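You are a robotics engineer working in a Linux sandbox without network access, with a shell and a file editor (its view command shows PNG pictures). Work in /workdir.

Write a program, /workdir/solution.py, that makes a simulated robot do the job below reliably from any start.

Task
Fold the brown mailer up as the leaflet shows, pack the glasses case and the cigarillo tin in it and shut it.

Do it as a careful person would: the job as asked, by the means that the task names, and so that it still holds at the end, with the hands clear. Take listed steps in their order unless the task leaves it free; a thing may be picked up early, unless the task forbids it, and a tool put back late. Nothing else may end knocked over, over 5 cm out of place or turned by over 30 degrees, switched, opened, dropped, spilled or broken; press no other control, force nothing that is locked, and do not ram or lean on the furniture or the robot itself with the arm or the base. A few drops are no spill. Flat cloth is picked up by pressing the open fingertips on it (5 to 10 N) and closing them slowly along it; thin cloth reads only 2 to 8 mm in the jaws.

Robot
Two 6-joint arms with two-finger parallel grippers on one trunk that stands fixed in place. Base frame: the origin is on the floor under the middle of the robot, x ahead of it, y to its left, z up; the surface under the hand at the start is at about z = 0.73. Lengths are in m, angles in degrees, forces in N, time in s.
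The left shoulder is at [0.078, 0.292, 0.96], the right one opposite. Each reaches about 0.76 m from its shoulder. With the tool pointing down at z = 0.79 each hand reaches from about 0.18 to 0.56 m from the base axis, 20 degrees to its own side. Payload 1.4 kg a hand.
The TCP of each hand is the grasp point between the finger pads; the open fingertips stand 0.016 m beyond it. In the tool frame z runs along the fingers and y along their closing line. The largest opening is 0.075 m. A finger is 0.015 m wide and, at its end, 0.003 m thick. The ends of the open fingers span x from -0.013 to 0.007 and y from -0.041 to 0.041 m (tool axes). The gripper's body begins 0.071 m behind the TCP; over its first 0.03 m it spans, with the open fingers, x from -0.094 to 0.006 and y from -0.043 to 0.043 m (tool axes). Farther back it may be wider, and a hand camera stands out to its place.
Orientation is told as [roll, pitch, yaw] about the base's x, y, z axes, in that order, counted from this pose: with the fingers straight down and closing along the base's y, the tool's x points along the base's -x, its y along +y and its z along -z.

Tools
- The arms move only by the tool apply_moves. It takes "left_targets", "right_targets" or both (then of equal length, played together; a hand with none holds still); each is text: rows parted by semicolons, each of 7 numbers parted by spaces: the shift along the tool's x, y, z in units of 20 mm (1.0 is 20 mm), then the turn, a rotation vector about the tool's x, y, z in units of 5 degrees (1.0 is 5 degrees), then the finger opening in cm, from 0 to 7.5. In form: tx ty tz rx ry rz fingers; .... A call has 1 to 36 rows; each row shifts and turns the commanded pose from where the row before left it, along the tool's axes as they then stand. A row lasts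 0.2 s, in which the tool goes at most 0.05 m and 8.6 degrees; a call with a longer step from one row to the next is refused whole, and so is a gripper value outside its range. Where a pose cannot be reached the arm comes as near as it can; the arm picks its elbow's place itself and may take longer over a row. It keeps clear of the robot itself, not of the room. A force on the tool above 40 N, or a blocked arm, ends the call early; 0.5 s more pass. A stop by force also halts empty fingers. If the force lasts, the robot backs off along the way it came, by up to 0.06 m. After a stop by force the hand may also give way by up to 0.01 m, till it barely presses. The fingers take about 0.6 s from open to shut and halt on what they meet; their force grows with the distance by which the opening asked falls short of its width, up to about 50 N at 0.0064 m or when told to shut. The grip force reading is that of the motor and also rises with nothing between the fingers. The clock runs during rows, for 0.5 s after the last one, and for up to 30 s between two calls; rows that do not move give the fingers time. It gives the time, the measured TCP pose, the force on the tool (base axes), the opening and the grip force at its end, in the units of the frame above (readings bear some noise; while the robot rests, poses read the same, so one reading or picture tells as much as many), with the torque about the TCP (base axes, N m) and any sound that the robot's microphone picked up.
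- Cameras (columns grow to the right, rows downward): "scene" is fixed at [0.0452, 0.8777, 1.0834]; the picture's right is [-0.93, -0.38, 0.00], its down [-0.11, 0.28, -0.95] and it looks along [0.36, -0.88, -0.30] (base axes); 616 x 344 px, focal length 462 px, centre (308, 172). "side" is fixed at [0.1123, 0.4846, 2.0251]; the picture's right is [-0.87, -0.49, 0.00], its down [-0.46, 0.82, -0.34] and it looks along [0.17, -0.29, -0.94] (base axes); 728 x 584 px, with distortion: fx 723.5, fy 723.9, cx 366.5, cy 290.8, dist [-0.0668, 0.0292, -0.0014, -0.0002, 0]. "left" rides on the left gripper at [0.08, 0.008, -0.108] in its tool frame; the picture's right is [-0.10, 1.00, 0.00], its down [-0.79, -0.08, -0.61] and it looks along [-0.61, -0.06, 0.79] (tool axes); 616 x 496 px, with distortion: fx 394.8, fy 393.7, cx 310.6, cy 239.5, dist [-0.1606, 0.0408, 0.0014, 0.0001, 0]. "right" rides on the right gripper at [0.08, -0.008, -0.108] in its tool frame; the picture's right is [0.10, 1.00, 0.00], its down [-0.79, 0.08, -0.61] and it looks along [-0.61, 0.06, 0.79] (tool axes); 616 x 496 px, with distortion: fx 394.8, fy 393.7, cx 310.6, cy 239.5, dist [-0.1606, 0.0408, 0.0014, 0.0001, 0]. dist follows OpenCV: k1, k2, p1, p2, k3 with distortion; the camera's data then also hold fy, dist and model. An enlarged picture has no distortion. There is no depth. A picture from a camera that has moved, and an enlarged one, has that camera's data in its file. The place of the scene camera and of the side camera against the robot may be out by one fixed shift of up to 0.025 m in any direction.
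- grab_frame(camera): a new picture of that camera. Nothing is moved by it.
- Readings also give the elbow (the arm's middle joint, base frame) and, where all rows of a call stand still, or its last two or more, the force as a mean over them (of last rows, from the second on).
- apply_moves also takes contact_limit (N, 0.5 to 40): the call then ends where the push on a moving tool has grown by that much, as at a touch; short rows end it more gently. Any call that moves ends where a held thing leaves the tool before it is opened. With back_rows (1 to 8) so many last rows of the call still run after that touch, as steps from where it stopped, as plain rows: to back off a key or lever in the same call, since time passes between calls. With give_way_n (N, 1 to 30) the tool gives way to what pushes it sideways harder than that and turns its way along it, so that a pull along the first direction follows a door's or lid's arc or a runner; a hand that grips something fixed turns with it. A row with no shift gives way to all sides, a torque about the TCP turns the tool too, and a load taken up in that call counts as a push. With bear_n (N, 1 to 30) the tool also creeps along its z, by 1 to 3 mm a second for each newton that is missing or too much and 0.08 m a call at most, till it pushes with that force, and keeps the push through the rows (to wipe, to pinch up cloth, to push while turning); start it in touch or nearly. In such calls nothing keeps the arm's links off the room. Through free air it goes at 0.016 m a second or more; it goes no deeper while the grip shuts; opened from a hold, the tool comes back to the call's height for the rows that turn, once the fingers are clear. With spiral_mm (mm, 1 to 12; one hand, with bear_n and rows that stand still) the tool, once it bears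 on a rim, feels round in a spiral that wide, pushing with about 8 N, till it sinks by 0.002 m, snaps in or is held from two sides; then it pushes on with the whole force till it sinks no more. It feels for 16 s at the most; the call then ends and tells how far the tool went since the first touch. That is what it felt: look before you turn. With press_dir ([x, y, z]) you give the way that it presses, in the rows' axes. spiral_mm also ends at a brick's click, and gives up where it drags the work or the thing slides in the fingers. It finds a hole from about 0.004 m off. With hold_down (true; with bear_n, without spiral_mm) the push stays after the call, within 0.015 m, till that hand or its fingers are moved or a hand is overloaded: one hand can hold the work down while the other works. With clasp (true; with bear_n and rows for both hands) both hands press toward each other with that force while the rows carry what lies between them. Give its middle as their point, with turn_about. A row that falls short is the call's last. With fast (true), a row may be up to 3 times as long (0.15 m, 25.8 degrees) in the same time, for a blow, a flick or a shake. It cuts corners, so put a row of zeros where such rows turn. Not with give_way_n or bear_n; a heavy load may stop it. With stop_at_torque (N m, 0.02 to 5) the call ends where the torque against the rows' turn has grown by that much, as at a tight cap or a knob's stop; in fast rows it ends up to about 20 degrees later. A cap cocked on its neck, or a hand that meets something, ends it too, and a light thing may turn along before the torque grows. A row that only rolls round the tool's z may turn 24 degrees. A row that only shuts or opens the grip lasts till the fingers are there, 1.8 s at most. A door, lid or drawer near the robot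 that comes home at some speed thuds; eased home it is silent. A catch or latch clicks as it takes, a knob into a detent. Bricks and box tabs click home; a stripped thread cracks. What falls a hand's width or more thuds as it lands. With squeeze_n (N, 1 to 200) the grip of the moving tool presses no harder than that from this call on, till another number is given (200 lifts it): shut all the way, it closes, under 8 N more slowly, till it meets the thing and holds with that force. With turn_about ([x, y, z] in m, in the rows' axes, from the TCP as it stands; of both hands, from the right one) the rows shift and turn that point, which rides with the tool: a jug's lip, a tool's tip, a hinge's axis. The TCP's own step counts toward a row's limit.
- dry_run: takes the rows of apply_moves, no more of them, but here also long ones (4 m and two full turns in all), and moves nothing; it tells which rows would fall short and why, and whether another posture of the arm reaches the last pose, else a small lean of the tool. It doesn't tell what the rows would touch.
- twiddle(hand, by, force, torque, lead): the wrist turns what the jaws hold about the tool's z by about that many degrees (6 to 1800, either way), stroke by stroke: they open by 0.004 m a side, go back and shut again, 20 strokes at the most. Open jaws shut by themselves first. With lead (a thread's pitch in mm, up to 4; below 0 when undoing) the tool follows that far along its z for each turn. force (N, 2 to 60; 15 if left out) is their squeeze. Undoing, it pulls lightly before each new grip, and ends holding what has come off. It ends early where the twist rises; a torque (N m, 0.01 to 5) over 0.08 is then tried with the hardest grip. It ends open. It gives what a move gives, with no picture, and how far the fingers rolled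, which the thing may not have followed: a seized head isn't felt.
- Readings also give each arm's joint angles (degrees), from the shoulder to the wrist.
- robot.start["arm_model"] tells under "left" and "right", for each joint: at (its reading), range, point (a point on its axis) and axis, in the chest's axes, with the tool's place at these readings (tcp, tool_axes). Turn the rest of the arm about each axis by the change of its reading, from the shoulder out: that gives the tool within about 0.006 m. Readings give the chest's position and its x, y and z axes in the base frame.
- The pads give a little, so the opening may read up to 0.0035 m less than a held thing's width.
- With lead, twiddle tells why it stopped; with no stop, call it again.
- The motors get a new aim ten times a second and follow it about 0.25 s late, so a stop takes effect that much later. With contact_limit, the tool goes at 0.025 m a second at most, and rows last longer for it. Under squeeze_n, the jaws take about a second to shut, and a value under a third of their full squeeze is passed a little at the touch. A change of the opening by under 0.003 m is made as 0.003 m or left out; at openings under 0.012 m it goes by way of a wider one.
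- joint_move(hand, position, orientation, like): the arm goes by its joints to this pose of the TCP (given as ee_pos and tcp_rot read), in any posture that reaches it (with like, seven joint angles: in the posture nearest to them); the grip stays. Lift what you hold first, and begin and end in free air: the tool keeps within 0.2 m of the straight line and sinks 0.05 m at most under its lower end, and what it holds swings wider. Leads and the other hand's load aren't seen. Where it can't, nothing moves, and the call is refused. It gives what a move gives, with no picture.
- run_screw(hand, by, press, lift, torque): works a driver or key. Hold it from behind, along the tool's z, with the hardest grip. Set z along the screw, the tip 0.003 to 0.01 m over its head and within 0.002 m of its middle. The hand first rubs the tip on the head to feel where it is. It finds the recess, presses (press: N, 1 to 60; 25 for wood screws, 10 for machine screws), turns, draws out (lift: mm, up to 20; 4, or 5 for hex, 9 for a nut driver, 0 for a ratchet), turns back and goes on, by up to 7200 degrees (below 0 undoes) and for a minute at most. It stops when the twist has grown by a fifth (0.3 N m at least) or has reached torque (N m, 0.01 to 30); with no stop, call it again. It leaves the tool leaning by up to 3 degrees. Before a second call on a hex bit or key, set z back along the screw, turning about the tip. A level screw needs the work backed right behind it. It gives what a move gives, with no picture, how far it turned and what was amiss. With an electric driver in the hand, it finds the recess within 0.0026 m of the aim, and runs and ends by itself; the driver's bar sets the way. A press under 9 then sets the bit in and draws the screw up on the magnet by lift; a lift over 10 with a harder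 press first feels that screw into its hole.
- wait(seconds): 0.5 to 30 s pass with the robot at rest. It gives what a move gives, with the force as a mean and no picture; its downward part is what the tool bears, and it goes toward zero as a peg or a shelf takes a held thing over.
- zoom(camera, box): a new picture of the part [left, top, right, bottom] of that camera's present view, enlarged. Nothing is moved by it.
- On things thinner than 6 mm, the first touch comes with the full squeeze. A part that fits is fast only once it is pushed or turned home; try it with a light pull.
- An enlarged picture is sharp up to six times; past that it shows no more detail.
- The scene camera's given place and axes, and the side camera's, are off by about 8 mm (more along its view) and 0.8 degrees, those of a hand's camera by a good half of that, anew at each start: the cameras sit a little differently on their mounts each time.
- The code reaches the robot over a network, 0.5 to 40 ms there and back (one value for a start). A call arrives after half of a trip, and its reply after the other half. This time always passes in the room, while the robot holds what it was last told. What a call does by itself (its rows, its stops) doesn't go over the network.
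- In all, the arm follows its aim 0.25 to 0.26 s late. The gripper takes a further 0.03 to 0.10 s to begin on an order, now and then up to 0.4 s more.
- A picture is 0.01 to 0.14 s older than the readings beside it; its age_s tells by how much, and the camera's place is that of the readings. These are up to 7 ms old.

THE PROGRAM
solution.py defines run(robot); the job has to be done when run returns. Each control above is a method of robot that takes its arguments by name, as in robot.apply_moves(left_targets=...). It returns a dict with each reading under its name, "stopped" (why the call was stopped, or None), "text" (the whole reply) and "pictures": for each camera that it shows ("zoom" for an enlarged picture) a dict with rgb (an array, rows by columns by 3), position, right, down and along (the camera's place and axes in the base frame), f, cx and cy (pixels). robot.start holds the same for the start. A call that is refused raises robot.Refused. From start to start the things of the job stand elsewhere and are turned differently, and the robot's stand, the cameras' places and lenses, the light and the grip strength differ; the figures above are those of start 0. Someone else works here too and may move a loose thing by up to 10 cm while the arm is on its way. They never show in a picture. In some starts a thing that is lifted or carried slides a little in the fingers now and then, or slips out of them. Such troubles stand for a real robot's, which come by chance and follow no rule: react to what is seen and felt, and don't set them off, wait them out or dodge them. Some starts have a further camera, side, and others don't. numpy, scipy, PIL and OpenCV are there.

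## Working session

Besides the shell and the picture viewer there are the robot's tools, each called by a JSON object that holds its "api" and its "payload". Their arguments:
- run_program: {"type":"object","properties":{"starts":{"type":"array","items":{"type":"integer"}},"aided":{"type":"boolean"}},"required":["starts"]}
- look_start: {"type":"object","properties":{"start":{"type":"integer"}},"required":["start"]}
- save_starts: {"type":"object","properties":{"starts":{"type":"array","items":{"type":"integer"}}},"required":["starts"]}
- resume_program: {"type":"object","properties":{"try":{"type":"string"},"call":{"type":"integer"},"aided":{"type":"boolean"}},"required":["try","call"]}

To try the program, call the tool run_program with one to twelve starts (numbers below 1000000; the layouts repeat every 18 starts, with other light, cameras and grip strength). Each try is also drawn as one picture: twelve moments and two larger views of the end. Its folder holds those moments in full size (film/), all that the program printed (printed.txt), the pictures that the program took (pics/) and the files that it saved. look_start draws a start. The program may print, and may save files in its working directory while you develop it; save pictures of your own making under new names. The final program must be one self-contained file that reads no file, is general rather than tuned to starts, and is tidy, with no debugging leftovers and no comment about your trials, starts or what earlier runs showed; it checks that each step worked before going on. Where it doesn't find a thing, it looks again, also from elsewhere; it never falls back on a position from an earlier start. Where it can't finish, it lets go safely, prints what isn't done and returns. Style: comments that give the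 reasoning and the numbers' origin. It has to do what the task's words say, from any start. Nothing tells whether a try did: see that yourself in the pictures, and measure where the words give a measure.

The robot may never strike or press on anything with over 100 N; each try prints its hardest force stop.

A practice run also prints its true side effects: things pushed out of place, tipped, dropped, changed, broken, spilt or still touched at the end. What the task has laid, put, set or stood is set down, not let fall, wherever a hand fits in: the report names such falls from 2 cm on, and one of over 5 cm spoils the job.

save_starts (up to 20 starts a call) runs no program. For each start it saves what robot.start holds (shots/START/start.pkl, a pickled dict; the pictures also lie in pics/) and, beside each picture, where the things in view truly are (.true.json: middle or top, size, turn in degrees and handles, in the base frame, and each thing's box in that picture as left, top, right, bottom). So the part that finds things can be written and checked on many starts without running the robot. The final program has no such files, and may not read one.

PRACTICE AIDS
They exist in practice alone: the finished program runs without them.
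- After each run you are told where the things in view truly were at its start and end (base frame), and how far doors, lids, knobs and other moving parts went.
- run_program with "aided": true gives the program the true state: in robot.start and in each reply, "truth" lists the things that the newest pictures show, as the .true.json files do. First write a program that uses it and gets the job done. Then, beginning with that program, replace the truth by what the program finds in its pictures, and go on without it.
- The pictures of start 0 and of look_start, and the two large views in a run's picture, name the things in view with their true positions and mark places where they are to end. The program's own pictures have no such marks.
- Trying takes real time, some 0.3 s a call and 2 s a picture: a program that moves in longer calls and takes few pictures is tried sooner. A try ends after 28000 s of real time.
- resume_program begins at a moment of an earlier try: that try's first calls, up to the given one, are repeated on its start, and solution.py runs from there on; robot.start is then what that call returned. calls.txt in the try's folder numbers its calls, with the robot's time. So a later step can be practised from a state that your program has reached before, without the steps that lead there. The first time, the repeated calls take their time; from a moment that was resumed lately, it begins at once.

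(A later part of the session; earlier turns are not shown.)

{"api": "run_program", "payload": {"starts": [52,41,54,55,56,58,60,62,63,66,68,65], "aided": true}}

```text
start 52: the program ran to its end; ended at 211 s after 146 calls; force stops 0; side effects: none; picture: runs/062_start52/film.png
truly, at the start (base frame, m): brown mailer middle [0.479, 0.155, 0.731], turned -79.0 degrees; glasses case middle [0.584, -0.177, 0.748], turned 116.0 degrees; brown mailer inside top [0.483, 0.156, 0.733], turned -79.0 degrees; cigarillo tin middle [0.505, -0.216, 0.747], turned 116.0 degrees; brown mailer left inner wall middle [0.439, 0.358, 0.731], turned to 0.0 degrees (shut 90.0, open 0.0); brown mailer left wall top middle [0.446, 0.322, 0.731], turned to 0.0 degrees (shut 90.0, open 0.0); brown mailer left front ear middle [0.366, 0.256, 0.731], turned to -0.0 degrees (shut 90.0, open 0.0); brown mailer left outer wall middle [0.453, 0.285, 0.731], turned to -0.0 degrees (shut 90.0, open 0.0); brown mailer left back ear middle [0.546, 0.292, 0.731], turned to 0.0 degrees (shut 90.0, open 0.0); brown mailer left lid wing middle [0.639, 0.301, 0.731], turned to 0.0 degrees (shut 90.0, open 0.0)
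truly, at the end (base frame, m): brown mailer middle [0.417, 0.173, 0.731], turned -91.0 degrees; glasses case middle [0.584, -0.177, 0.748], turned 116.0 degrees; brown mailer inside top [0.421, 0.173, 0.733], turned -91.0 degrees; cigarillo tin middle [0.505, -0.216, 0.747], turned 116.0 degrees; brown mailer back wall middle [0.511, 0.171, 0.731], turned to -0.0 degrees (shut 90.0, open 0.0); brown mailer right back ear middle [0.507, 0.075, 0.758], turned to 88.6 degrees (shut 90.0, open 0.0); brown mailer right outer wall middle [0.414, 0.04, 0.732], turned to 0.0 degrees (shut 90.0, open 0.0); brown mailer front wall middle [0.33, 0.175, 0.749], turned to 31.7 degrees (shut 90.0, open 0.0); brown mailer left back ear middle [0.511, 0.266, 0.758], turned to 88.7 degrees (shut 90.0, open 0.0); brown mailer right wall top middle [0.414, 0.003, 0.732], turned to 0.0 degrees (shut 90.0, open 0.0); brown mailer right front ear middle [0.328, 0.054, 0.749], turned to 0.0 degrees (shut 90.0, open 0.0); brown mailer lid middle [0.602, 0.169, 0.732], turned to 0.2 degrees (shut 90.0, open 0.0); brown mailer left outer wall middle [0.421, 0.305, 0.732], turned to 0.0 degrees (shut 90.0, open 0.0); brown mailer right lid wing middle [0.6, 0.056, 0.732], turned to 0.0 degrees (shut 90.0, open 0.0); brown mailer right inner wall middle [0.413, -0.034, 0.732], turned to 0.0 degrees (shut 90.0, open 0.0); brown mailer left front ear middle [0.334, 0.296, 0.749], turned to 0.0 degrees (shut 90.0, open 0.0)
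truly, parts that move: brown mailer left inner wall turns from 90 (shut) to 0 (open) degrees: 0 at the start, 0 to 0 on the way, -0 at the end; brown mailer left wall top turns from 90 (shut) to 0 (open) degrees: 0 at the start, 0 to 0 on the way, -0 at the end; brown mailer left front ear turns from 90 (shut) to 0 (open) degrees: -0 at the start, -0 to -0 on the way, 0 at the end; brown mailer left outer wall turns from 90 (shut) to 0 (open) degrees: -0 at the start, -0 to -0 on the way, 0 at the end; brown mailer left back ear turns from 90 (shut) to 0 (open) degrees: 0 at the start, 0 to 156.9 on the way, 88.7 at the end; brown mailer left lid wing turns from 90 (shut) to 0 (open) degrees: 0 at the start, 0 to 0 on the way, 0 at the end; brown mailer right front ear turns from 90 (shut) to 0 (open) degrees: -0 at the start, -0 to -0 on the way, 0 at the end; brown mailer right inner wall turns from 90 (shut) to 0 (open) degrees: 0 at the start, 0 to 0 on the way, 0 at the end
171.7 #114 TROUBLE stopped in row 9 (right hand): the arm was blocked (hand on something outside); the comman
178.2 #120 TROUBLE right hand out of reach, approached as far as the arm can: row 1 (row 1: joint 3 at its en
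198.2 #134 TROUBLE stopped in row 10 (right hand): the arm was blocked (hand on something outside); the comma
Not done: raise the front wall (right hand out of reach, approached as far as the arm can: row 1 (row 1: joint 3 at its end (1 is at the shoulder); short by 0.012 m and 1.0 degrees)).
The hands could not be parked (right hand out of reach, approached as far as the arm can: row 1 (row 1: joint 3 at its end (1 is at the shoulder); short by 0.012 m and 1.0 degrees)).
END 211 s

start 41: the program ran to its end; ended at 798 s after 499 calls; force stops 0; side effects: none; picture: runs/062_start41/film.png
truly, at the start (base frame, m): brown mailer middle [0.439, 0.089, 0.731], turned -53.0 degrees; glasses case middle [0.565, -0.232, 0.748], turned 145.0 degrees; brown mailer inside top [0.442, 0.091, 0.733], turned -53.0 degrees; cigarillo tin middle [0.514, -0.304, 0.747], turned 145.0 degrees; brown mailer front wall middle [0.365, 0.033, 0.731], turned to 0.0 degrees (shut 90.0, open 0.0); brown mailer left front ear middle [0.293, 0.131, 0.731], turned to -0.0 degrees (shut 90.0, open 0.0); brown mailer left outer wall middle [0.359, 0.195, 0.731], turned to -0.0 degrees (shut 90.0, open 0.0); brown mailer left wall top middle [0.337, 0.224, 0.731], turned to -0.0 degrees (shut 90.0, open 0.0); brown mailer right front ear middle [0.439, -0.063, 0.731], turned to -0.0 degrees (shut 90.0, open 0.0); brown mailer left inner wall middle [0.315, 0.254, 0.731], turned to -0.0 degrees (shut 90.0, open 0.0); brown mailer back wall middle [0.514, 0.145, 0.731], turned to -0.0 degrees (shut 90.0, open 0.0); brown mailer left back ear middle [0.439, 0.241, 0.731], turned to 0.0 degrees (shut 90.0, open 0.0); brown mailer right outer wall middle [0.519, -0.017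, 0.731], turned to -0.0 degrees (shut 90.0, open 0.0); brown mailer right wall top middle [0.541, -0.047, 0.731], turned to 0.0 degrees (shut 90.0, open 0.0); brown mailer right back ear middle [0.585, 0.047, 0.731], turned to 0.0 degrees (shut 90.0, open 0.0); brown mailer right inner wall middle [0.563, -0.077, 0.731], turned to 0.0 degrees (shut 90.0, open 0.0)
truly, at the end (base frame, m): brown mailer middle [0.387, 0.185, 0.732], turned -84.0 degrees; glasses case middle [0.404, 0.184, 0.744], turned -84.0 degrees; brown mailer inside top [0.391, 0.185, 0.733], turned -84.0 degrees; cigarillo tin middle [0.408, 0.205, 0.763], turned -88.0 degrees; brown mailer left wall top middle [0.377, 0.279, 0.8], turned to 81.3 degrees (shut 90.0, open 0.0); brown mailer left lid wing middle [0.374, 0.267, 0.803], turned to 97.3 degrees (shut 90.0, open 0.0); brown mailer left front ear middle [0.344, 0.275, 0.764], turned to 89.5 degrees (shut 90.0, open 0.0); brown mailer left outer wall middle [0.377, 0.282, 0.766], turned to 89.7 degrees (shut 90.0, open 0.0); brown mailer left inner wall middle [0.377, 0.275, 0.767], turned to 98.0 degrees (shut 90.0, open 0.0); brown mailer left back ear middle [0.409, 0.283, 0.764], turned to 89.5 degrees (shut 90.0, open 0.0); brown mailer tuck flap middle [0.338, 0.179, 0.821], turned to 105.0 degrees (shut 90.0, open 0.0); brown mailer lid middle [0.395, 0.185, 0.825], turned to 62.6 degrees (shut 90.0, open 0.0); brown mailer front wall middle [0.329, 0.178, 0.765], turned to 89.5 degrees (shut 90.0, open 0.0); grey parts board middle [0.541, -0.267, 0.734], turned 145.0 degrees; brown mailer back wall middle [0.446, 0.191, 0.766], turned to 90.5 degrees (shut 90.0, open 0.0); brown mailer right lid wing middle [0.392, 0.102,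 0.803], turned to 98.8 degrees (shut 90.0, open 0.0)
truly, parts that move: brown mailer front wall turns from 90 (shut) to 0 (open) degrees: 0 at the start, 0 to 145.5 on the way, 89.5 at the end; brown mailer left front ear turns from 90 (shut) to 0 (open) degrees: -0 at the start, -18.7 to 152.4 on the way, 89.5 at the end; brown mailer left outer wall turns from 90 (shut) to 0 (open) degrees: -0 at the start, -0 to 89.9 on the way, 89.7 at the end; brown mailer left wall top turns from 90 (shut) to 0 (open) degrees: -0 at the start, -0 to 98 on the way, 81.3 at the end; brown mailer right front ear turns from 90 (shut) to 0 (open) degrees: -0 at the start, -24.8 to 151.3 on the way, 89.5 at the end; brown mailer left inner wall turns from 90 (shut) to 0 (open) degrees: -0 at the start, -0 to 107.8 on the way, 98 at the end; brown mailer back wall turns from 90 (shut) to 0 (open) degrees: -0 at the start, -0.6 to 91.1 on the way, 90.5 at the end; brown mailer left back ear turns from 90 (shut) to 0 (open) degrees: 0 at the start, 0 to 154.4 on the way, 89.5 at the end
Not done: shut the lid (it does not stay).
END 798 s

start 54: the program ran to its end; ended at 766 s after 476 calls; force stops 0; side effects: none; picture: runs/062_start54/film.png
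truly, at the start (base frame, m): brown mailer middle [0.273, 0.217, 0.731], turned -105.0 degrees; glasses case middle [0.31, -0.233, 0.748], turned -9.0 degrees; brown mailer inside top [0.277, 0.216, 0.733], turned -105.0 degrees; cigarillo tin middle [0.324, -0.147, 0.747], turned -9.0 degrees; brown mailer back wall middle [0.363, 0.193, 0.731], turned to -0.0 degrees (shut 90.0, open 0.0); brown mailer right outer wall middle [0.239, 0.089, 0.731], turned to -0.0 degrees (shut 90.0, open 0.0); brown mailer right inner wall middle [0.219, 0.017, 0.731], turned to 0.0 degrees (shut 90.0, open 0.0); brown mailer right back ear middle [0.33, 0.076, 0.731], turned to 0.0 degrees (shut 90.0, open 0.0); brown mailer right wall top middle [0.229, 0.053, 0.731], turned to 0.0 degrees (shut 90.0, open 0.0); brown mailer front wall middle [0.184, 0.241, 0.731], turned to 0.0 degrees (shut 90.0, open 0.0); grey parts board middle [0.317, -0.191, 0.734], turned -9.0 degrees; brown mailer right front ear middle [0.153, 0.124, 0.731], turned to -0.0 degrees (shut 90.0, open 0.0); brown mailer lid middle [0.451, 0.169, 0.731], turned to -0.0 degrees (shut 90.0, open 0.0); brown mailer right lid wing middle [0.422, 0.06, 0.731], turned to 0.0 degrees (shut 90.0, open 0.0); brown mailer left back ear middle [0.394, 0.31, 0.731], turned to 0.0 degrees (shut 90.0, open 0.0); brown mailer left outer wall middle [0.308, 0.345, 0.731], turned to -0.0 degrees (shut 90.0, open 0.0)
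truly, at the end (base frame, m): brown mailer middle [0.363, 0.183, 0.731], turned -87.0 degrees; glasses case middle [0.373, 0.182, 0.743], turned 94.0 degrees; brown mailer inside top [0.367, 0.183, 0.733], turned -87.0 degrees; cigarillo tin middle [0.367, 0.18, 0.763], turned 93.0 degrees; brown mailer left wall top middle [0.358, 0.278, 0.8], turned to 88.7 degrees (shut 90.0, open 0.0); grey parts board middle [0.317, -0.191, 0.734], turned -9.0 degrees; brown mailer left front ear middle [0.325, 0.276, 0.764], turned to 89.5 degrees (shut 90.0, open 0.0); brown mailer left outer wall middle [0.357, 0.281, 0.766], turned to 89.6 degrees (shut 90.0, open 0.0); brown mailer left inner wall middle [0.358, 0.274, 0.766], turned to 90.7 degrees (shut 90.0, open 0.0); brown mailer left lid wing middle [0.36, 0.267, 0.772], turned to 97.5 degrees (shut 90.0, open 0.0); brown mailer left back ear middle [0.39, 0.28, 0.764], turned to 89.5 degrees (shut 90.0, open 0.0); brown mailer lid middle [0.363, 0.183, 0.797], turned to 91.5 degrees (shut 90.0, open 0.0); brown mailer front wall middle [0.303, 0.18, 0.765], turned to 89.4 degrees (shut 90.0, open 0.0); brown mailer tuck flap middle [0.306, 0.18, 0.764], turned to 88.1 degrees (shut 90.0, open 0.0); brown mailer back wall middle [0.421, 0.186, 0.766], turned to 90.8 degrees (shut 90.0, open 0.0); brown mailer right wall top middle [0.368, 0.088, 0.8], turned to 88.9 degrees (shut 90.0, open 0.0)
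truly, parts that move: brown mailer back wall turns from 90 (shut) to 0 (open) degrees: -0 at the start, -0 to 90.8 on the way, 90.8 at the end; brown mailer right outer wall turns from 90 (shut) to 0 (open) degrees: -0 at the start, -0 to 90.4 on the way, 89.6 at the end; brown mailer right inner wall turns from 90 (shut) to 0 (open) degrees: 0 at the start, 0 to 110.4 on the way, 90.5 at the end; brown mailer right back ear turns from 90 (shut) to 0 (open) degrees: 0 at the start, 0 to 157 on the way, 89.5 at the end; brown mailer right wall top turns from 90 (shut) to 0 (open) degrees: 0 at the start, 0 to 98.7 on the way, 88.9 at the end; brown mailer front wall turns from 90 (shut) to 0 (open) degrees: 0 at the start, 0 to 150.1 on the way, 89.4 at the end; brown mailer right front ear turns from 90 (shut) to 0 (open) degrees: -0 at the start, -40.6 to 152.7 on the way, 89.5 at the end; brown mailer lid turns from 90 (shut) to 0 (open) degrees: -0 at the start, -1.1 to 91.5 on the way, 91.5 at the end
Not done: shut the lid (it does not stay).
END 766 s

start 55: the program ran to its end; ended at 797 s after 518 calls; force stops 0; side effects: none; picture: runs/062_start55/film.png
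truly, at the start (base frame, m): brown mailer middle [0.31, 0.297, 0.731], turned -62.0 degrees; glasses case middle [0.345, -0.119, 0.748], turned 66.0 degrees; brown mailer inside top [0.313, 0.299, 0.733], turned -62.0 degrees; cigarillo tin middle [0.265, -0.083, 0.747], turned 66.0 degrees; brown mailer back wall middle [0.392, 0.341, 0.731], turned to -0.0 degrees (shut 90.0, open 0.0); brown mailer left back ear middle [0.333, 0.447, 0.731], turned to 0.0 degrees (shut 90.0, open 0.0); brown mailer left outer wall middle [0.247, 0.413, 0.731], turned to -0.0 degrees (shut 90.0, open 0.0); grey parts board middle [0.306, -0.101, 0.734], turned 66.0 degrees; brown mailer left wall top middle [0.229, 0.446, 0.731], turned to 0.0 degrees (shut 90.0, open 0.0); brown mailer front wall middle [0.228, 0.253, 0.731], turned to 0.0 degrees (shut 90.0, open 0.0); brown mailer right front ear middle [0.287, 0.146, 0.731], turned to -0.0 degrees (shut 90.0, open 0.0); brown mailer lid middle [0.472, 0.384, 0.731], turned to -0.0 degrees (shut 90.0, open 0.0); brown mailer left front ear middle [0.172, 0.36, 0.731], turned to -0.0 degrees (shut 90.0, open 0.0); brown mailer left lid wing middle [0.419, 0.483, 0.731], turned to 0.0 degrees (shut 90.0, open 0.0); brown mailer right back ear middle [0.448, 0.233, 0.731], turned to 0.0 degrees (shut 90.0, open 0.0); brown mailer left inner wall middle [0.212, 0.479, 0.731], turned to 0.0 degrees (shut 90.0, open 0.0)
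truly, at the end (base frame, m): brown mailer middle [0.378, 0.169, 0.731], turned -89.0 degrees; glasses case middle [0.385, 0.162, 0.743], turned 92.0 degrees; brown mailer inside top [0.382, 0.169, 0.733], turned -89.0 degrees; cigarillo tin middle [0.387, 0.171, 0.763], turned 91.0 degrees; brown mailer left wall top middle [0.376, 0.264, 0.8], turned to 89.3 degrees (shut 90.0, open 0.0); brown mailer left front ear middle [0.343, 0.264, 0.764], turned to 89.5 degrees (shut 90.0, open 0.0); brown mailer left outer wall middle [0.376, 0.268, 0.766], turned to 89.6 degrees (shut 90.0, open 0.0); brown mailer left inner wall middle [0.376, 0.261, 0.766], turned to 90.1 degrees (shut 90.0, open 0.0); brown mailer left lid wing middle [0.378, 0.253, 0.772], turned to 97.7 degrees (shut 90.0, open 0.0); grey parts board middle [0.306, -0.101, 0.734], turned 66.0 degrees; brown mailer left back ear middle [0.408, 0.265, 0.764], turned to 89.5 degrees (shut 90.0, open 0.0); brown mailer lid middle [0.379, 0.169, 0.797], turned to 91.3 degrees (shut 90.0, open 0.0); brown mailer front wall middle [0.319, 0.168, 0.765], turned to 89.4 degrees (shut 90.0, open 0.0); brown mailer tuck flap middle [0.322, 0.168, 0.764], turned to 88.3 degrees (shut 90.0, open 0.0); brown mailer back wall middle [0.437, 0.171, 0.766], turned to 91.0 degrees (shut 90.0, open 0.0); brown mailer right wall top middle [0.381, 0.074, 0.8], turned to 89.4 degrees (shut 90.0, open 0.0)
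truly, parts that move: brown mailer back wall turns from 90 (shut) to 0 (open) degrees: -0 at the start, -0.1 to 92.2 on the way, 91 at the end; brown mailer left back ear turns from 90 (shut) to 0 (open) degrees: 0 at the start, 0 to 151.5 on the way, 89.5 at the end; brown mailer left outer wall turns from 90 (shut) to 0 (open) degrees: -0 at the start, -0 to 90.1 on the way, 89.6 at the end; brown mailer left wall top turns from 90 (shut) to 0 (open) degrees: 0 at the start, 0 to 93.1 on the way, 89.3 at the end; brown mailer front wall turns from 90 (shut) to 0 (open) degrees: 0 at the start, 0 to 147.4 on the way, 89.4 at the end; brown mailer right front ear turns from 90 (shut) to 0 (open) degrees: -0 at the start, -29.1 to 153.2 on the way, 89.5 at the end; brown mailer lid turns from 90 (shut) to 0 (open) degrees: -0 at the start, -2.6 to 91.3 on the way, 91.3 at the end; brown mailer left front ear turns from 90 (shut) to 0 (open) degrees: -0 at the start, -24.6 to 152.5 on the way, 89.5 at the end
558.8 #359 TROUBLE stopped in row 8 (right hand): the held thing left the tool; the commanded pose is now the
END 797 s

start 56: the program ran to its end; ended at 754 s after 487 calls; force stops 0; side effects: none; picture: runs/062_start56/film.png
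truly, at the start (base frame, m): brown mailer middle [0.346, 0.14, 0.731], turned -106.0 degrees; glasses case middle [0.405, -0.208, 0.748], turned -117.0 degrees; brown mailer inside top [0.35, 0.138, 0.733], turned -106.0 degrees; cigarillo tin middle [0.483, -0.248, 0.747], turned -117.0 degrees; grey parts board middle [0.443, -0.228, 0.734], turned -117.0 degrees; brown mailer right inner wall middle [0.289, -0.059, 0.731], turned to 0.0 degrees (shut 90.0, open 0.0); brown mailer front wall middle [0.257, 0.165, 0.731], turned to 0.0 degrees (shut 90.0, open 0.0); brown mailer right wall top middle [0.299, -0.024, 0.731], turned to 0.0 degrees (shut 90.0, open 0.0); brown mailer right back ear middle [0.4, -0.002, 0.731], turned to 0.0 degrees (shut 90.0, open 0.0); brown mailer left front ear middle [0.291, 0.281, 0.731], turned to -0.0 degrees (shut 90.0, open 0.0); brown mailer right outer wall middle [0.309, 0.012, 0.731], turned to -0.0 degrees (shut 90.0, open 0.0); brown mailer right front ear middle [0.224, 0.048, 0.731], turned to -0.0 degrees (shut 90.0, open 0.0); brown mailer left outer wall middle [0.383, 0.267, 0.731], turned to -0.0 degrees (shut 90.0, open 0.0); brown mailer back wall middle [0.435, 0.114, 0.731], turned to -0.0 degrees (shut 90.0, open 0.0); brown mailer right lid wing middle [0.492, -0.02, 0.731], turned to 0.0 degrees (shut 90.0, open 0.0); brown mailer left wall top middle [0.393, 0.303, 0.731], turned to 0.0 degrees (shut 90.0, open 0.0)
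truly, at the end (base frame, m): brown mailer middle [0.385, 0.173, 0.731], turned -89.0 degrees; glasses case middle [0.392, 0.176, 0.743], turned -89.0 degrees; cigarillo tin middle [0.392, 0.177, 0.763], turned -89.0 degrees; brown mailer left wall top middle [0.384, 0.268, 0.8], turned to 87.5 degrees (shut 90.0, open 0.0); brown mailer left front ear middle [0.351, 0.268, 0.764], turned to 89.5 degrees (shut 90.0, open 0.0); brown mailer left outer wall middle [0.384, 0.271, 0.766], turned to 89.6 degrees (shut 90.0, open 0.0); brown mailer left inner wall middle [0.384, 0.264, 0.766], turned to 91.8 degrees (shut 90.0, open 0.0); brown mailer left lid wing middle [0.385, 0.257, 0.772], turned to 97.8 degrees (shut 90.0, open 0.0); grey parts board middle [0.443, -0.228, 0.734], turned -117.0 degrees; brown mailer left back ear middle [0.416, 0.268, 0.764], turned to 89.5 degrees (shut 90.0, open 0.0); brown mailer lid middle [0.385, 0.173, 0.797], turned to 91.2 degrees (shut 90.0, open 0.0); brown mailer front wall middle [0.326, 0.172, 0.765], turned to 89.3 degrees (shut 90.0, open 0.0); brown mailer tuck flap middle [0.329, 0.172, 0.764], turned to 88.4 degrees (shut 90.0, open 0.0); brown mailer back wall middle [0.443, 0.174, 0.766], turned to 91.0 degrees (shut 90.0, open 0.0); brown mailer right wall top middle [0.386, 0.078, 0.8], turned to 89.3 degrees (shut 90.0, open 0.0); brown mailer right front ear middle [0.353, 0.077, 0.764], turned to 89.5 degrees (shut 90.0, open 0.0)
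truly, parts that move: brown mailer right inner wall turns from 90 (shut) to 0 (open) degrees: 0 at the start, 0 to 110.1 on the way, 90.1 at the end; brown mailer front wall turns from 90 (shut) to 0 (open) degrees: 0 at the start, 0 to 147.6 on the way, 89.3 at the end; brown mailer right wall top turns from 90 (shut) to 0 (open) degrees: 0 at the start, 0 to 99.1 on the way, 89.3 at the end; brown mailer right back ear turns from 90 (shut) to 0 (open) degrees: 0 at the start, 0 to 157.2 on the way, 89.5 at the end; brown mailer left front ear turns from 90 (shut) to 0 (open) degrees: -0 at the start, -24.9 to 152.8 on the way, 89.5 at the end; brown mailer right outer wall turns from 90 (shut) to 0 (open) degrees: -0 at the start, -0 to 90.4 on the way, 89.6 at the end; brown mailer right front ear turns from 90 (shut) to 0 (open) degrees: -0 at the start, -30 to 152.4 on the way, 89.5 at the end; brown mailer left outer wall turns from 90 (shut) to 0 (open) degrees: -0 at the start, -0 to 90.3 on the way, 89.6 at the end
END 754 s

start 58: the program ran to its end; ended at 753 s after 474 calls; force stops 0; side effects: none; picture: runs/062_start58/film.png
truly, at the start (base frame, m): brown mailer middle [0.401, 0.142, 0.731], turned -122.0 degrees; glasses case middle [0.486, -0.202, 0.748], turned 176.0 degrees; brown mailer inside top [0.405, 0.14, 0.733], turned -122.0 degrees; cigarillo tin middle [0.479, -0.29, 0.747], turned 176.0 degrees; brown mailer front wall middle [0.323, 0.191, 0.731], turned to 0.0 degrees (shut 90.0, open 0.0); brown mailer right front ear middle [0.259, 0.088, 0.731], turned to -0.0 degrees (shut 90.0, open 0.0); brown mailer right outer wall middle [0.331, 0.029, 0.731], turned to -0.0 degrees (shut 90.0, open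 0.0); brown mailer right wall top middle [0.311, -0.002, 0.731], turned to 0.0 degrees (shut 90.0, open 0.0); brown mailer left front ear middle [0.388, 0.293, 0.731], turned to -0.0 degrees (shut 90.0, open 0.0); brown mailer right inner wall middle [0.292, -0.033, 0.731], turned to 0.0 degrees (shut 90.0, open 0.0); brown mailer back wall middle [0.48, 0.092, 0.731], turned to -0.0 degrees (shut 90.0, open 0.0); brown mailer left outer wall middle [0.472, 0.254, 0.731], turned to -0.0 degrees (shut 90.0, open 0.0); brown mailer right back ear middle [0.414, -0.01, 0.731], turned to 0.0 degrees (shut 90.0, open 0.0); brown mailer left wall top middle [0.491, 0.286, 0.731], turned to 0.0 degrees (shut 90.0, open 0.0); brown mailer left back ear middle [0.543, 0.196, 0.731], turned to 0.0 degrees (shut 90.0, open 0.0); brown mailer left inner wall middle [0.511, 0.317, 0.731], turned to 0.0 degrees (shut 90.0, open 0.0)
truly, at the end (base frame, m): brown mailer middle [0.375, 0.17, 0.731], turned -89.0 degrees; glasses case middle [0.384, 0.17, 0.743], turned -89.0 degrees; brown mailer inside top [0.379, 0.171, 0.733], turned -89.0 degrees; cigarillo tin middle [0.381, 0.17, 0.763], turned -89.0 degrees; brown mailer left wall top middle [0.372, 0.266, 0.8], turned to 85.0 degrees (shut 90.0, open 0.0); brown mailer left front ear middle [0.34, 0.265, 0.764], turned to 89.5 degrees (shut 90.0, open 0.0); brown mailer left outer wall middle [0.372, 0.269, 0.766], turned to 89.6 degrees (shut 90.0, open 0.0); brown mailer left inner wall middle [0.373, 0.262, 0.767], turned to 94.3 degrees (shut 90.0, open 0.0); brown mailer left lid wing middle [0.374, 0.254, 0.772], turned to 97.9 degrees (shut 90.0, open 0.0); brown mailer left back ear middle [0.405, 0.266, 0.764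], turned to 89.5 degrees (shut 90.0, open 0.0); grey parts board middle [0.482, -0.245, 0.734], turned 176.0 degrees; brown mailer lid middle [0.375, 0.17, 0.797], turned to 91.5 degrees (shut 90.0, open 0.0); brown mailer front wall middle [0.315, 0.169, 0.765], turned to 89.4 degrees (shut 90.0, open 0.0); brown mailer tuck flap middle [0.318, 0.169, 0.764], turned to 88.1 degrees (shut 90.0, open 0.0); brown mailer back wall middle [0.433, 0.172, 0.766], turned to 90.8 degrees (shut 90.0, open 0.0); brown mailer right wall top middle [0.377, 0.075, 0.8], turned to 89.2 degrees (shut 90.0, open 0.0)
truly, parts that move: brown mailer front wall turns from 90 (shut) to 0 (open) degrees: 0 at the start, 0 to 150.1 on the way, 89.4 at the end; brown mailer right front ear turns from 90 (shut) to 0 (open) degrees: -0 at the start, -40.8 to 153.2 on the way, 89.5 at the end; brown mailer right outer wall turns from 90 (shut) to 0 (open) degrees: -0 at the start, -0 to 90.1 on the way, 89.6 at the end; brown mailer right wall top turns from 90 (shut) to 0 (open) degrees: 0 at the start, 0 to 98.7 on the way, 89.2 at the end; brown mailer left front ear turns from 90 (shut) to 0 (open) degrees: -0 at the start, -36.1 to 153 on the way, 89.5 at the end; brown mailer right inner wall turns from 90 (shut) to 0 (open) degrees: 0 at the start, 0 to 105.9 on the way, 90.2 at the end; brown mailer back wall turns from 90 (shut) to 0 (open) degrees: -0 at the start, -0.9 to 91.2 on the way, 90.8 at the end; brown mailer left outer wall turns from 90 (shut) to 0 (open) degrees: -0 at the start, -0.1 to 90.3 on the way, 89.6 at the end
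Not done: shut the lid (it does not stay).
END 753 s

start 60: the program ran to its end; ended at 658 s after 401 calls; force stops 0; side effects: none; picture: runs/062_start60/film.png
truly, at the start (base frame, m): brown mailer middle [0.341, 0.135, 0.731], turned -54.0 degrees; glasses case middle [0.458, -0.284, 0.748], turned 150.0 degrees; brown mailer inside top [0.344, 0.137, 0.733], turned -54.0 degrees; cigarillo tin middle [0.413, -0.36, 0.747], turned 150.0 degrees; brown mailer front wall middle [0.266, 0.081, 0.731], turned to 0.0 degrees (shut 90.0, open 0.0); brown mailer right front ear middle [0.337, -0.017, 0.731], turned to -0.0 degrees (shut 90.0, open 0.0); brown mailer right outer wall middle [0.418, 0.027, 0.731], turned to -0.0 degrees (shut 90.0, open 0.0); brown mailer back wall middle [0.417, 0.189, 0.731], turned to -0.0 degrees (shut 90.0, open 0.0); brown mailer left front ear middle [0.196, 0.18, 0.731], turned to -0.0 degrees (shut 90.0, open 0.0); brown mailer right wall top middle [0.44, -0.003, 0.731], turned to 0.0 degrees (shut 90.0, open 0.0); brown mailer left outer wall middle [0.264, 0.242, 0.731], turned to -0.0 degrees (shut 90.0, open 0.0); brown mailer right back ear middle [0.486, 0.09, 0.731], turned to 0.0 degrees (shut 90.0, open 0.0); grey parts board middle [0.436, -0.321, 0.734], turned 150.0 degrees; brown mailer left back ear middle [0.345, 0.287, 0.731], turned to 0.0 degrees (shut 90.0, open 0.0); brown mailer right inner wall middle [0.461, -0.033, 0.731], turned to 0.0 degrees (shut 90.0, open 0.0); brown mailer left wall top middle [0.242, 0.273, 0.731], turned to 0.0 degrees (shut 90.0, open 0.0)
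truly, at the end (base frame, m): brown mailer middle [0.379, 0.141, 0.731], turned -87.0 degrees; glasses case middle [0.458, -0.284, 0.748], turned 150.0 degrees; brown mailer inside top [0.383, 0.141, 0.733], turned -87.0 degrees; cigarillo tin middle [0.413, -0.36, 0.747], turned 150.0 degrees; brown mailer left inner wall middle [0.371, 0.316, 0.784], turned to 1.3 degrees (shut 90.0, open 0.0); brown mailer left lid wing middle [0.436, 0.256, 0.857], turned to 0.1 degrees (shut 90.0, open 0.0); brown mailer left wall top middle [0.371, 0.306, 0.749], turned to 62.7 degrees (shut 90.0, open 0.0); brown mailer left front ear middle [0.341, 0.236, 0.765], turned to 85.2 degrees (shut 90.0, open 0.0); grey parts board middle [0.436, -0.321, 0.734], turned 150.0 degrees; brown mailer left outer wall middle [0.373, 0.272, 0.738], turned to 11.6 degrees (shut 90.0, open 0.0); brown mailer left back ear middle [0.408, 0.239, 0.765], turned to 86.1 degrees (shut 90.0, open 0.0); brown mailer tuck flap middle [0.445, 0.144, 0.945], turned to -0.0 degrees (shut 90.0, open 0.0); brown mailer lid middle [0.442, 0.144, 0.857], turned to 0.0 degrees (shut 90.0, open 0.0); brown mailer right lid wing middle [0.448, 0.032, 0.857], turned to -0.5 degrees (shut 90.0, open 0.0); brown mailer front wall middle [0.319, 0.138, 0.765], turned to 88.4 degrees (shut 90.0, open 0.0); brown mailer right wall top middle [0.384, 0.046, 0.8], turned to 88.8 degrees (shut 90.0, open 0.0)
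truly, parts that move: brown mailer front wall turns from 90 (shut) to 0 (open) degrees: 0 at the start, 0 to 149.9 on the way, 88.4 at the end; brown mailer right front ear turns from 90 (shut) to 0 (open) degrees: -0 at the start, -39.7 to 152.8 on the way, 89.5 at the end; brown mailer right outer wall turns from 90 (shut) to 0 (open) degrees: -0 at the start, -0 to 90.4 on the way, 89.6 at the end; brown mailer back wall turns from 90 (shut) to 0 (open) degrees: -0 at the start, -0 to 92.3 on the way, 88.3 at the end; brown mailer left front ear turns from 90 (shut) to 0 (open) degrees: -0 at the start, -35.3 to 152.2 on the way, 85.2 at the end; brown mailer right wall top turns from 90 (shut) to 0 (open) degrees: 0 at the start, 0 to 98.7 on the way, 88.8 at the end; brown mailer left outer wall turns from 90 (shut) to 0 (open) degrees: -0 at the start, -0.1 to 49 on the way, 11.6 at the end; brown mailer right back ear turns from 90 (shut) to 0 (open) degrees: 0 at the start, 0 to 153.5 on the way, 89.5 at the end
522.3 #332 TROUBLE the mailer is not where it was
Not done: roll the left side (it does not stay).
END 658 s

start 62: the program ran to its end; ended at 740 s after 473 calls; force stops 0; side effects: none; picture: runs/062_start62/film.png
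truly, at the start (base frame, m): brown mailer middle [0.428, 0.015, 0.731], turned -116.0 degrees; glasses case middle [0.537, -0.331, 0.748], turned 76.0 degrees; brown mailer inside top [0.431, 0.013, 0.733], turned -116.0 degrees; cigarillo tin middle [0.452, -0.31, 0.747], turned 76.0 degrees; brown mailer left front ear middle [0.399, 0.164, 0.731], turned to -0.0 degrees (shut 90.0, open 0.0); brown mailer left inner wall middle [0.518, 0.2, 0.731], turned to 0.0 degrees (shut 90.0, open 0.0); brown mailer left wall top middle [0.502, 0.167, 0.731], turned to 0.0 degrees (shut 90.0, open 0.0); brown mailer left outer wall middle [0.486, 0.134, 0.731], turned to -0.0 degrees (shut 90.0, open 0.0); grey parts board middle [0.496, -0.321, 0.734], turned 76.0 degrees; yellow napkin middle [0.587, 0.742, 0.753], its own corners [[0.574, 0.752, 0.737], [0.623, 0.677, 0.735], [0.592, 0.706, 0.776], [0.6, 0.794, 0.735]], 15% lying open; white linen tub middle [0.6, 0.745, 0.745], turned -90.0 degrees; brown mailer front wall middle [0.344, 0.055, 0.731], turned to 0.0 degrees (shut 90.0, open 0.0)
truly, at the end (base frame, m): brown mailer middle [0.369, 0.168, 0.731], turned -89.0 degrees; glasses case middle [0.378, 0.166, 0.743], turned 92.0 degrees; brown mailer inside top [0.373, 0.168, 0.733], turned -89.0 degrees; cigarillo tin middle [0.376, 0.169, 0.763], turned 92.0 degrees; brown mailer left wall top middle [0.368, 0.263, 0.8], turned to 84.1 degrees (shut 90.0, open 0.0); brown mailer left front ear middle [0.335, 0.262, 0.764], turned to 89.5 degrees (shut 90.0, open 0.0); brown mailer left outer wall middle [0.368, 0.266, 0.766], turned to 89.6 degrees (shut 90.0, open 0.0); brown mailer left inner wall middle [0.368, 0.259, 0.767], turned to 95.2 degrees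 (shut 90.0, open 0.0); brown mailer left lid wing middle [0.369, 0.251, 0.772], turned to 97.5 degrees (shut 90.0, open 0.0); brown mailer left back ear middle [0.4, 0.263, 0.764], turned to 89.5 degrees (shut 90.0, open 0.0); brown mailer lid middle [0.37, 0.168, 0.797], turned to 91.4 degrees (shut 90.0, open 0.0); grey parts board middle [0.496, -0.321, 0.734], turned 76.0 degrees; brown mailer front wall middle [0.31, 0.166, 0.765], turned to 89.4 degrees (shut 90.0, open 0.0); brown mailer tuck flap middle [0.313, 0.166, 0.764], turned to 88.2 degrees (shut 90.0, open 0.0); brown mailer back wall middle [0.428, 0.169, 0.766], turned to 90.9 degrees (shut 90.0, open 0.0); brown mailer right wall top middle [0.371, 0.072, 0.8], turned to 89.0 degrees (shut 90.0, open 0.0)
truly, parts that move: brown mailer left front ear turns from 90 (shut) to 0 (open) degrees: -0 at the start, -20 to 152.2 on the way, 89.5 at the end; brown mailer left inner wall turns from 90 (shut) to 0 (open) degrees: 0 at the start, 0 to 105.7 on the way, 95.2 at the end; brown mailer left wall top turns from 90 (shut) to 0 (open) degrees: 0 at the start, 0 to 96.8 on the way, 84.1 at the end; brown mailer left outer wall turns from 90 (shut) to 0 (open) degrees: -0 at the start, -0 to 89.8 on the way, 89.6 at the end; brown mailer front wall turns from 90 (shut) to 0 (open) degrees: 0 at the start, 0 to 146 on the way, 89.4 at the end; brown mailer right wall top turns from 90 (shut) to 0 (open) degrees: 0 at the start, 0 to 95.3 on the way, 89 at the end; brown mailer right outer wall turns from 90 (shut) to 0 (open) degrees: -0 at the start, -0.2 to 90.3 on the way, 89.6 at the end; brown mailer right inner wall turns from 90 (shut) to 0 (open) degrees: 0 at the start, -0.6 to 105.6 on the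 way, 90.4 at the end
END 740 s

start 63: the program ran to its end; ended at 741 s after 470 calls; force stops 0; side effects: none; picture: runs/062_start63/film.png
truly, at the start (base frame, m): brown mailer middle [0.404, 0.283, 0.731], turned -102.0 degrees; glasses case middle [0.397, -0.123, 0.748], turned -107.0 degrees; brown mailer inside top [0.408, 0.282, 0.733], turned -102.0 degrees; cigarillo tin middle [0.481, -0.149, 0.747], turned -107.0 degrees; brown mailer right front ear middle [0.289, 0.184, 0.731], turned to -0.0 degrees (shut 90.0, open 0.0); brown mailer right outer wall middle [0.376, 0.153, 0.731], turned to -0.0 degrees (shut 90.0, open 0.0); brown mailer front wall middle [0.313, 0.302, 0.731], turned to 0.0 degrees (shut 90.0, open 0.0); brown mailer right wall top middle [0.368, 0.117, 0.731], turned to 0.0 degrees (shut 90.0, open 0.0); brown mailer right inner wall middle [0.36, 0.081, 0.731], turned to 0.0 degrees (shut 90.0, open 0.0); brown mailer right back ear middle [0.468, 0.145, 0.731], turned to 0.0 degrees (shut 90.0, open 0.0); brown mailer back wall middle [0.495, 0.263, 0.731], turned to -0.0 degrees (shut 90.0, open 0.0); brown mailer left front ear middle [0.34, 0.421, 0.731], turned to -0.0 degrees (shut 90.0, open 0.0); grey parts board middle [0.438, -0.135, 0.734], turned -107.0 degrees; brown mailer left outer wall middle [0.432, 0.412, 0.731], turned to -0.0 degrees (shut 90.0, open 0.0); brown mailer right lid wing middle [0.561, 0.134, 0.731], turned to 0.0 degrees (shut 90.0, open 0.0); brown mailer left wall top middle [0.44, 0.449, 0.731], turned to 0.0 degrees (shut 90.0, open 0.0)
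truly, at the end (base frame, m): brown mailer middle [0.382, 0.162, 0.731], turned -87.0 degrees; glasses case middle [0.389, 0.169, 0.743], turned -86.0 degrees; cigarillo tin middle [0.389, 0.164, 0.763], turned -86.0 degrees; brown mailer left wall top middle [0.376, 0.257, 0.8], turned to 87.2 degrees (shut 90.0, open 0.0); brown mailer left front ear middle [0.343, 0.255, 0.764], turned to 89.5 degrees (shut 90.0, open 0.0); brown mailer left outer wall middle [0.376, 0.26, 0.766], turned to 89.6 degrees (shut 90.0, open 0.0); brown mailer left inner wall middle [0.376, 0.253, 0.766], turned to 92.2 degrees (shut 90.0, open 0.0); brown mailer left lid wing middle [0.378, 0.246, 0.772], turned to 97.6 degrees (shut 90.0, open 0.0); brown mailer left back ear middle [0.408, 0.259, 0.764], turned to 89.5 degrees (shut 90.0, open 0.0); grey parts board middle [0.439, -0.135, 0.734], turned -107.0 degrees; brown mailer lid middle [0.382, 0.162, 0.797], turned to 91.2 degrees (shut 90.0, open 0.0); brown mailer front wall middle [0.323, 0.158, 0.765], turned to 89.3 degrees (shut 90.0, open 0.0); brown mailer tuck flap middle [0.326, 0.159, 0.764], turned to 88.4 degrees (shut 90.0, open 0.0); brown mailer back wall middle [0.44, 0.166, 0.766], turned to 91.0 degrees (shut 90.0, open 0.0); brown mailer right wall top middle [0.388, 0.067, 0.799], turned to 90.5 degrees (shut 90.0, open 0.0); brown mailer right front ear middle [0.355, 0.065, 0.764], turned to 89.5 degrees (shut 90.0, open 0.0)
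truly, parts that move: brown mailer right front ear turns from 90 (shut) to 0 (open) degrees: -0 at the start, -27.9 to 151.3 on the way, 89.5 at the end; brown mailer right outer wall turns from 90 (shut) to 0 (open) degrees: -0 at the start, -0 to 90.4 on the way, 89.6 at the end; brown mailer front wall turns from 90 (shut) to 0 (open) degrees: 0 at the start, 0 to 146.9 on the way, 89.3 at the end; brown mailer right wall top turns from 90 (shut) to 0 (open) degrees: 0 at the start, 0 to 99.6 on the way, 90.5 at the end; brown mailer right inner wall turns from 90 (shut) to 0 (open) degrees: 0 at the start, 0 to 105.3 on the way, 88.9 at the end; brown mailer right back ear turns from 90 (shut) to 0 (open) degrees: 0 at the start, 0 to 159 on the way, 89.5 at the end; brown mailer back wall turns from 90 (shut) to 0 (open) degrees: -0 at the start, -0 to 91.1 on the way, 91 at the end; brown mailer left front ear turns from 90 (shut) to 0 (open) degrees: -0 at the start, -23.1 to 152.5 on the way, 89.5 at the end
END 741 s

start 66: the program ran to its end; ended at 728 s after 467 calls; force stops 0; side effects: none; picture: runs/062_start66/film.png
truly, at the start (base frame, m): brown mailer middle [0.449, 0.151, 0.731], turned -64.0 degrees; glasses case middle [0.588, -0.322, 0.748], turned 140.0 degrees; brown mailer inside top [0.453, 0.152, 0.733], turned -64.0 degrees; cigarillo tin middle [0.532, -0.39, 0.747], turned 140.0 degrees; brown mailer left inner wall middle [0.36, 0.337, 0.731], turned to 0.0 degrees (shut 90.0, open 0.0); brown mailer left wall top middle [0.375, 0.304, 0.731], turned to 0.0 degrees (shut 90.0, open 0.0); brown mailer left outer wall middle [0.392, 0.27, 0.731], turned to -0.0 degrees (shut 90.0, open 0.0); brown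 mailer left front ear middle [0.314, 0.22, 0.731], turned to -0.0 degrees (shut 90.0, open 0.0); brown mailer left back ear middle [0.479, 0.3, 0.731], turned to 0.0 degrees (shut 90.0, open 0.0); brown mailer left lid wing middle [0.567, 0.332, 0.731], turned to 0.0 degrees (shut 90.0, open 0.0); grey parts board middle [0.561, -0.355, 0.734], turned 140.0 degrees; brown mailer front wall middle [0.365, 0.11, 0.731], turned to 0.0 degrees (shut 90.0, open 0.0); brown mailer back wall middle [0.533, 0.191, 0.731], turned to -0.0 degrees (shut 90.0, open 0.0)
truly, at the end (base frame, m): brown mailer middle [0.353, 0.191, 0.731], turned -91.0 degrees; glasses case middle [0.36, 0.195, 0.743], turned -90.0 degrees; brown mailer inside top [0.357, 0.191, 0.733], turned -91.0 degrees; cigarillo tin middle [0.363, 0.19, 0.763], turned -91.0 degrees; brown mailer left wall top middle [0.354, 0.286, 0.8], turned to 86.2 degrees (shut 90.0, open 0.0); brown mailer left front ear middle [0.321, 0.287, 0.764], turned to 89.5 degrees (shut 90.0, open 0.0); brown mailer left outer wall middle [0.354, 0.29, 0.766], turned to 89.6 degrees (shut 90.0, open 0.0); brown mailer left inner wall middle [0.354, 0.283, 0.766], turned to 93.2 degrees (shut 90.0, open 0.0); brown mailer left lid wing middle [0.356, 0.275, 0.772], turned to 97.7 degrees (shut 90.0, open 0.0); brown mailer left back ear middle [0.387, 0.286, 0.764], turned to 89.5 degrees (shut 90.0, open 0.0); brown mailer lid middle [0.354, 0.191, 0.797], turned to 91.5 degrees (shut 90.0, open 0.0); brown mailer front wall middle [0.294, 0.192, 0.765], turned to 89.3 degrees (shut 90.0, open 0.0); brown mailer tuck flap middle [0.297, 0.192, 0.764], turned to 88.1 degrees (shut 90.0, open 0.0); brown mailer back wall middle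 [0.412, 0.191, 0.766], turned to 90.8 degrees (shut 90.0, open 0.0); grey parts board middle [0.561, -0.355, 0.734], turned 140.0 degrees; brown mailer right wall top middle [0.353, 0.096, 0.8], turned to 89.6 degrees (shut 90.0, open 0.0)
truly, parts that move: brown mailer left inner wall turns from 90 (shut) to 0 (open) degrees: 0 at the start, 0 to 106.9 on the way, 93.2 at the end; brown mailer left wall top turns from 90 (shut) to 0 (open) degrees: 0 at the start, 0 to 87.8 on the way, 86.2 at the end; brown mailer left outer wall turns from 90 (shut) to 0 (open) degrees: -0 at the start, -0.1 to 90 on the way, 89.6 at the end; brown mailer left front ear turns from 90 (shut) to 0 (open) degrees: -0 at the start, -35.3 to 152 on the way, 89.5 at the end; brown mailer left back ear turns from 90 (shut) to 0 (open) degrees: 0 at the start, 0 to 155.6 on the way, 89.5 at the end; brown mailer left lid wing turns from 90 (shut) to 0 (open) degrees: 0 at the start, 0 to 172 on the way, 97.7 at the end; brown mailer front wall turns from 90 (shut) to 0 (open) degrees: 0 at the start, 0 to 149.8 on the way, 89.3 at the end; brown mailer back wall turns from 90 (shut) to 0 (open) degrees: -0 at the start, -0.7 to 92.1 on the way, 90.8 at the end
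END 728 s

start 68: the program ran to its end; ended at 734 s after 473 calls; force stops 0; side effects: none; picture: runs/062_start68/film.png
truly, at the start (base frame, m): brown mailer middle [0.443, 0.123, 0.731], turned -68.0 degrees; glasses case middle [0.541, -0.22, 0.748], turned 153.0 degrees; brown mailer inside top [0.447, 0.125, 0.733], turned -68.0 degrees; cigarillo tin middle [0.501, -0.298, 0.747], turned 153.0 degrees; brown mailer front wall middle [0.357, 0.088, 0.731], turned to 0.0 degrees (shut 90.0, open 0.0); brown mailer left front ear middle [0.313, 0.201, 0.731], turned to -0.0 degrees (shut 90.0, open 0.0); brown mailer left outer wall middle [0.393, 0.246, 0.731], turned to -0.0 degrees (shut 90.0, open 0.0); brown mailer right front ear middle [0.404, -0.024, 0.731], turned to -0.0 degrees (shut 90.0, open 0.0); brown mailer left wall top middle [0.379, 0.281, 0.731], turned to 0.0 degrees (shut 90.0, open 0.0); brown mailer left inner wall middle [0.365, 0.315, 0.731], turned to 0.0 degrees (shut 90.0, open 0.0); brown mailer right outer wall middle [0.493, 0.0, 0.731], turned to -0.0 degrees (shut 90.0, open 0.0); brown mailer back wall middle [0.529, 0.158, 0.731], turned to -0.0 degrees (shut 90.0, open 0.0); brown mailer left back ear middle [0.482, 0.27, 0.731], turned to 0.0 degrees (shut 90.0, open 0.0); brown mailer right wall top middle [0.507, -0.034, 0.731], turned to 0.0 degrees (shut 90.0, open 0.0); brown mailer right back ear middle [0.573, 0.045, 0.731], turned to 0.0 degrees (shut 90.0, open 0.0); brown mailer right inner wall middle [0.521, -0.068, 0.731], turned to 0.0 degrees (shut 90.0, open 0.0)
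truly, at the end (base frame, m): brown mailer middle [0.362, 0.181, 0.731], turned -87.0 degrees; glasses case middle [0.372, 0.185, 0.743], turned -87.0 degrees; cigarillo tin middle [0.372, 0.179, 0.763], turned -87.0 degrees; brown mailer left wall top middle [0.358, 0.276, 0.8], turned to 84.4 degrees (shut 90.0, open 0.0); brown mailer left front ear middle [0.325, 0.274, 0.764], turned to 89.5 degrees (shut 90.0, open 0.0); brown mailer left outer wall middle [0.357, 0.279, 0.766], turned to 89.6 degrees (shut 90.0, open 0.0); brown mailer left inner wall middle [0.358, 0.272, 0.767], turned to 95.0 degrees (shut 90.0, open 0.0); brown mailer left lid wing middle [0.36, 0.264, 0.772], turned to 97.8 degrees (shut 90.0, open 0.0); brown mailer left back ear middle [0.39, 0.277, 0.764], turned to 89.5 degrees (shut 90.0, open 0.0); brown mailer lid middle [0.363, 0.181, 0.797], turned to 91.4 degrees (shut 90.0, open 0.0); brown mailer front wall middle [0.303, 0.178, 0.765], turned to 89.3 degrees (shut 90.0, open 0.0); brown mailer tuck flap middle [0.306, 0.178, 0.764], turned to 88.2 degrees (shut 90.0, open 0.0); grey parts board middle [0.521, -0.258, 0.734], turned 153.0 degrees; brown mailer back wall middle [0.421, 0.184, 0.766], turned to 90.9 degrees (shut 90.0, open 0.0); brown mailer right wall top middle [0.367, 0.086, 0.8], turned to 84.0 degrees (shut 90.0, open 0.0); brown mailer right lid wing middle [0.367, 0.097, 0.772], turned to 97.7 degrees (shut 90.0, open 0.0)
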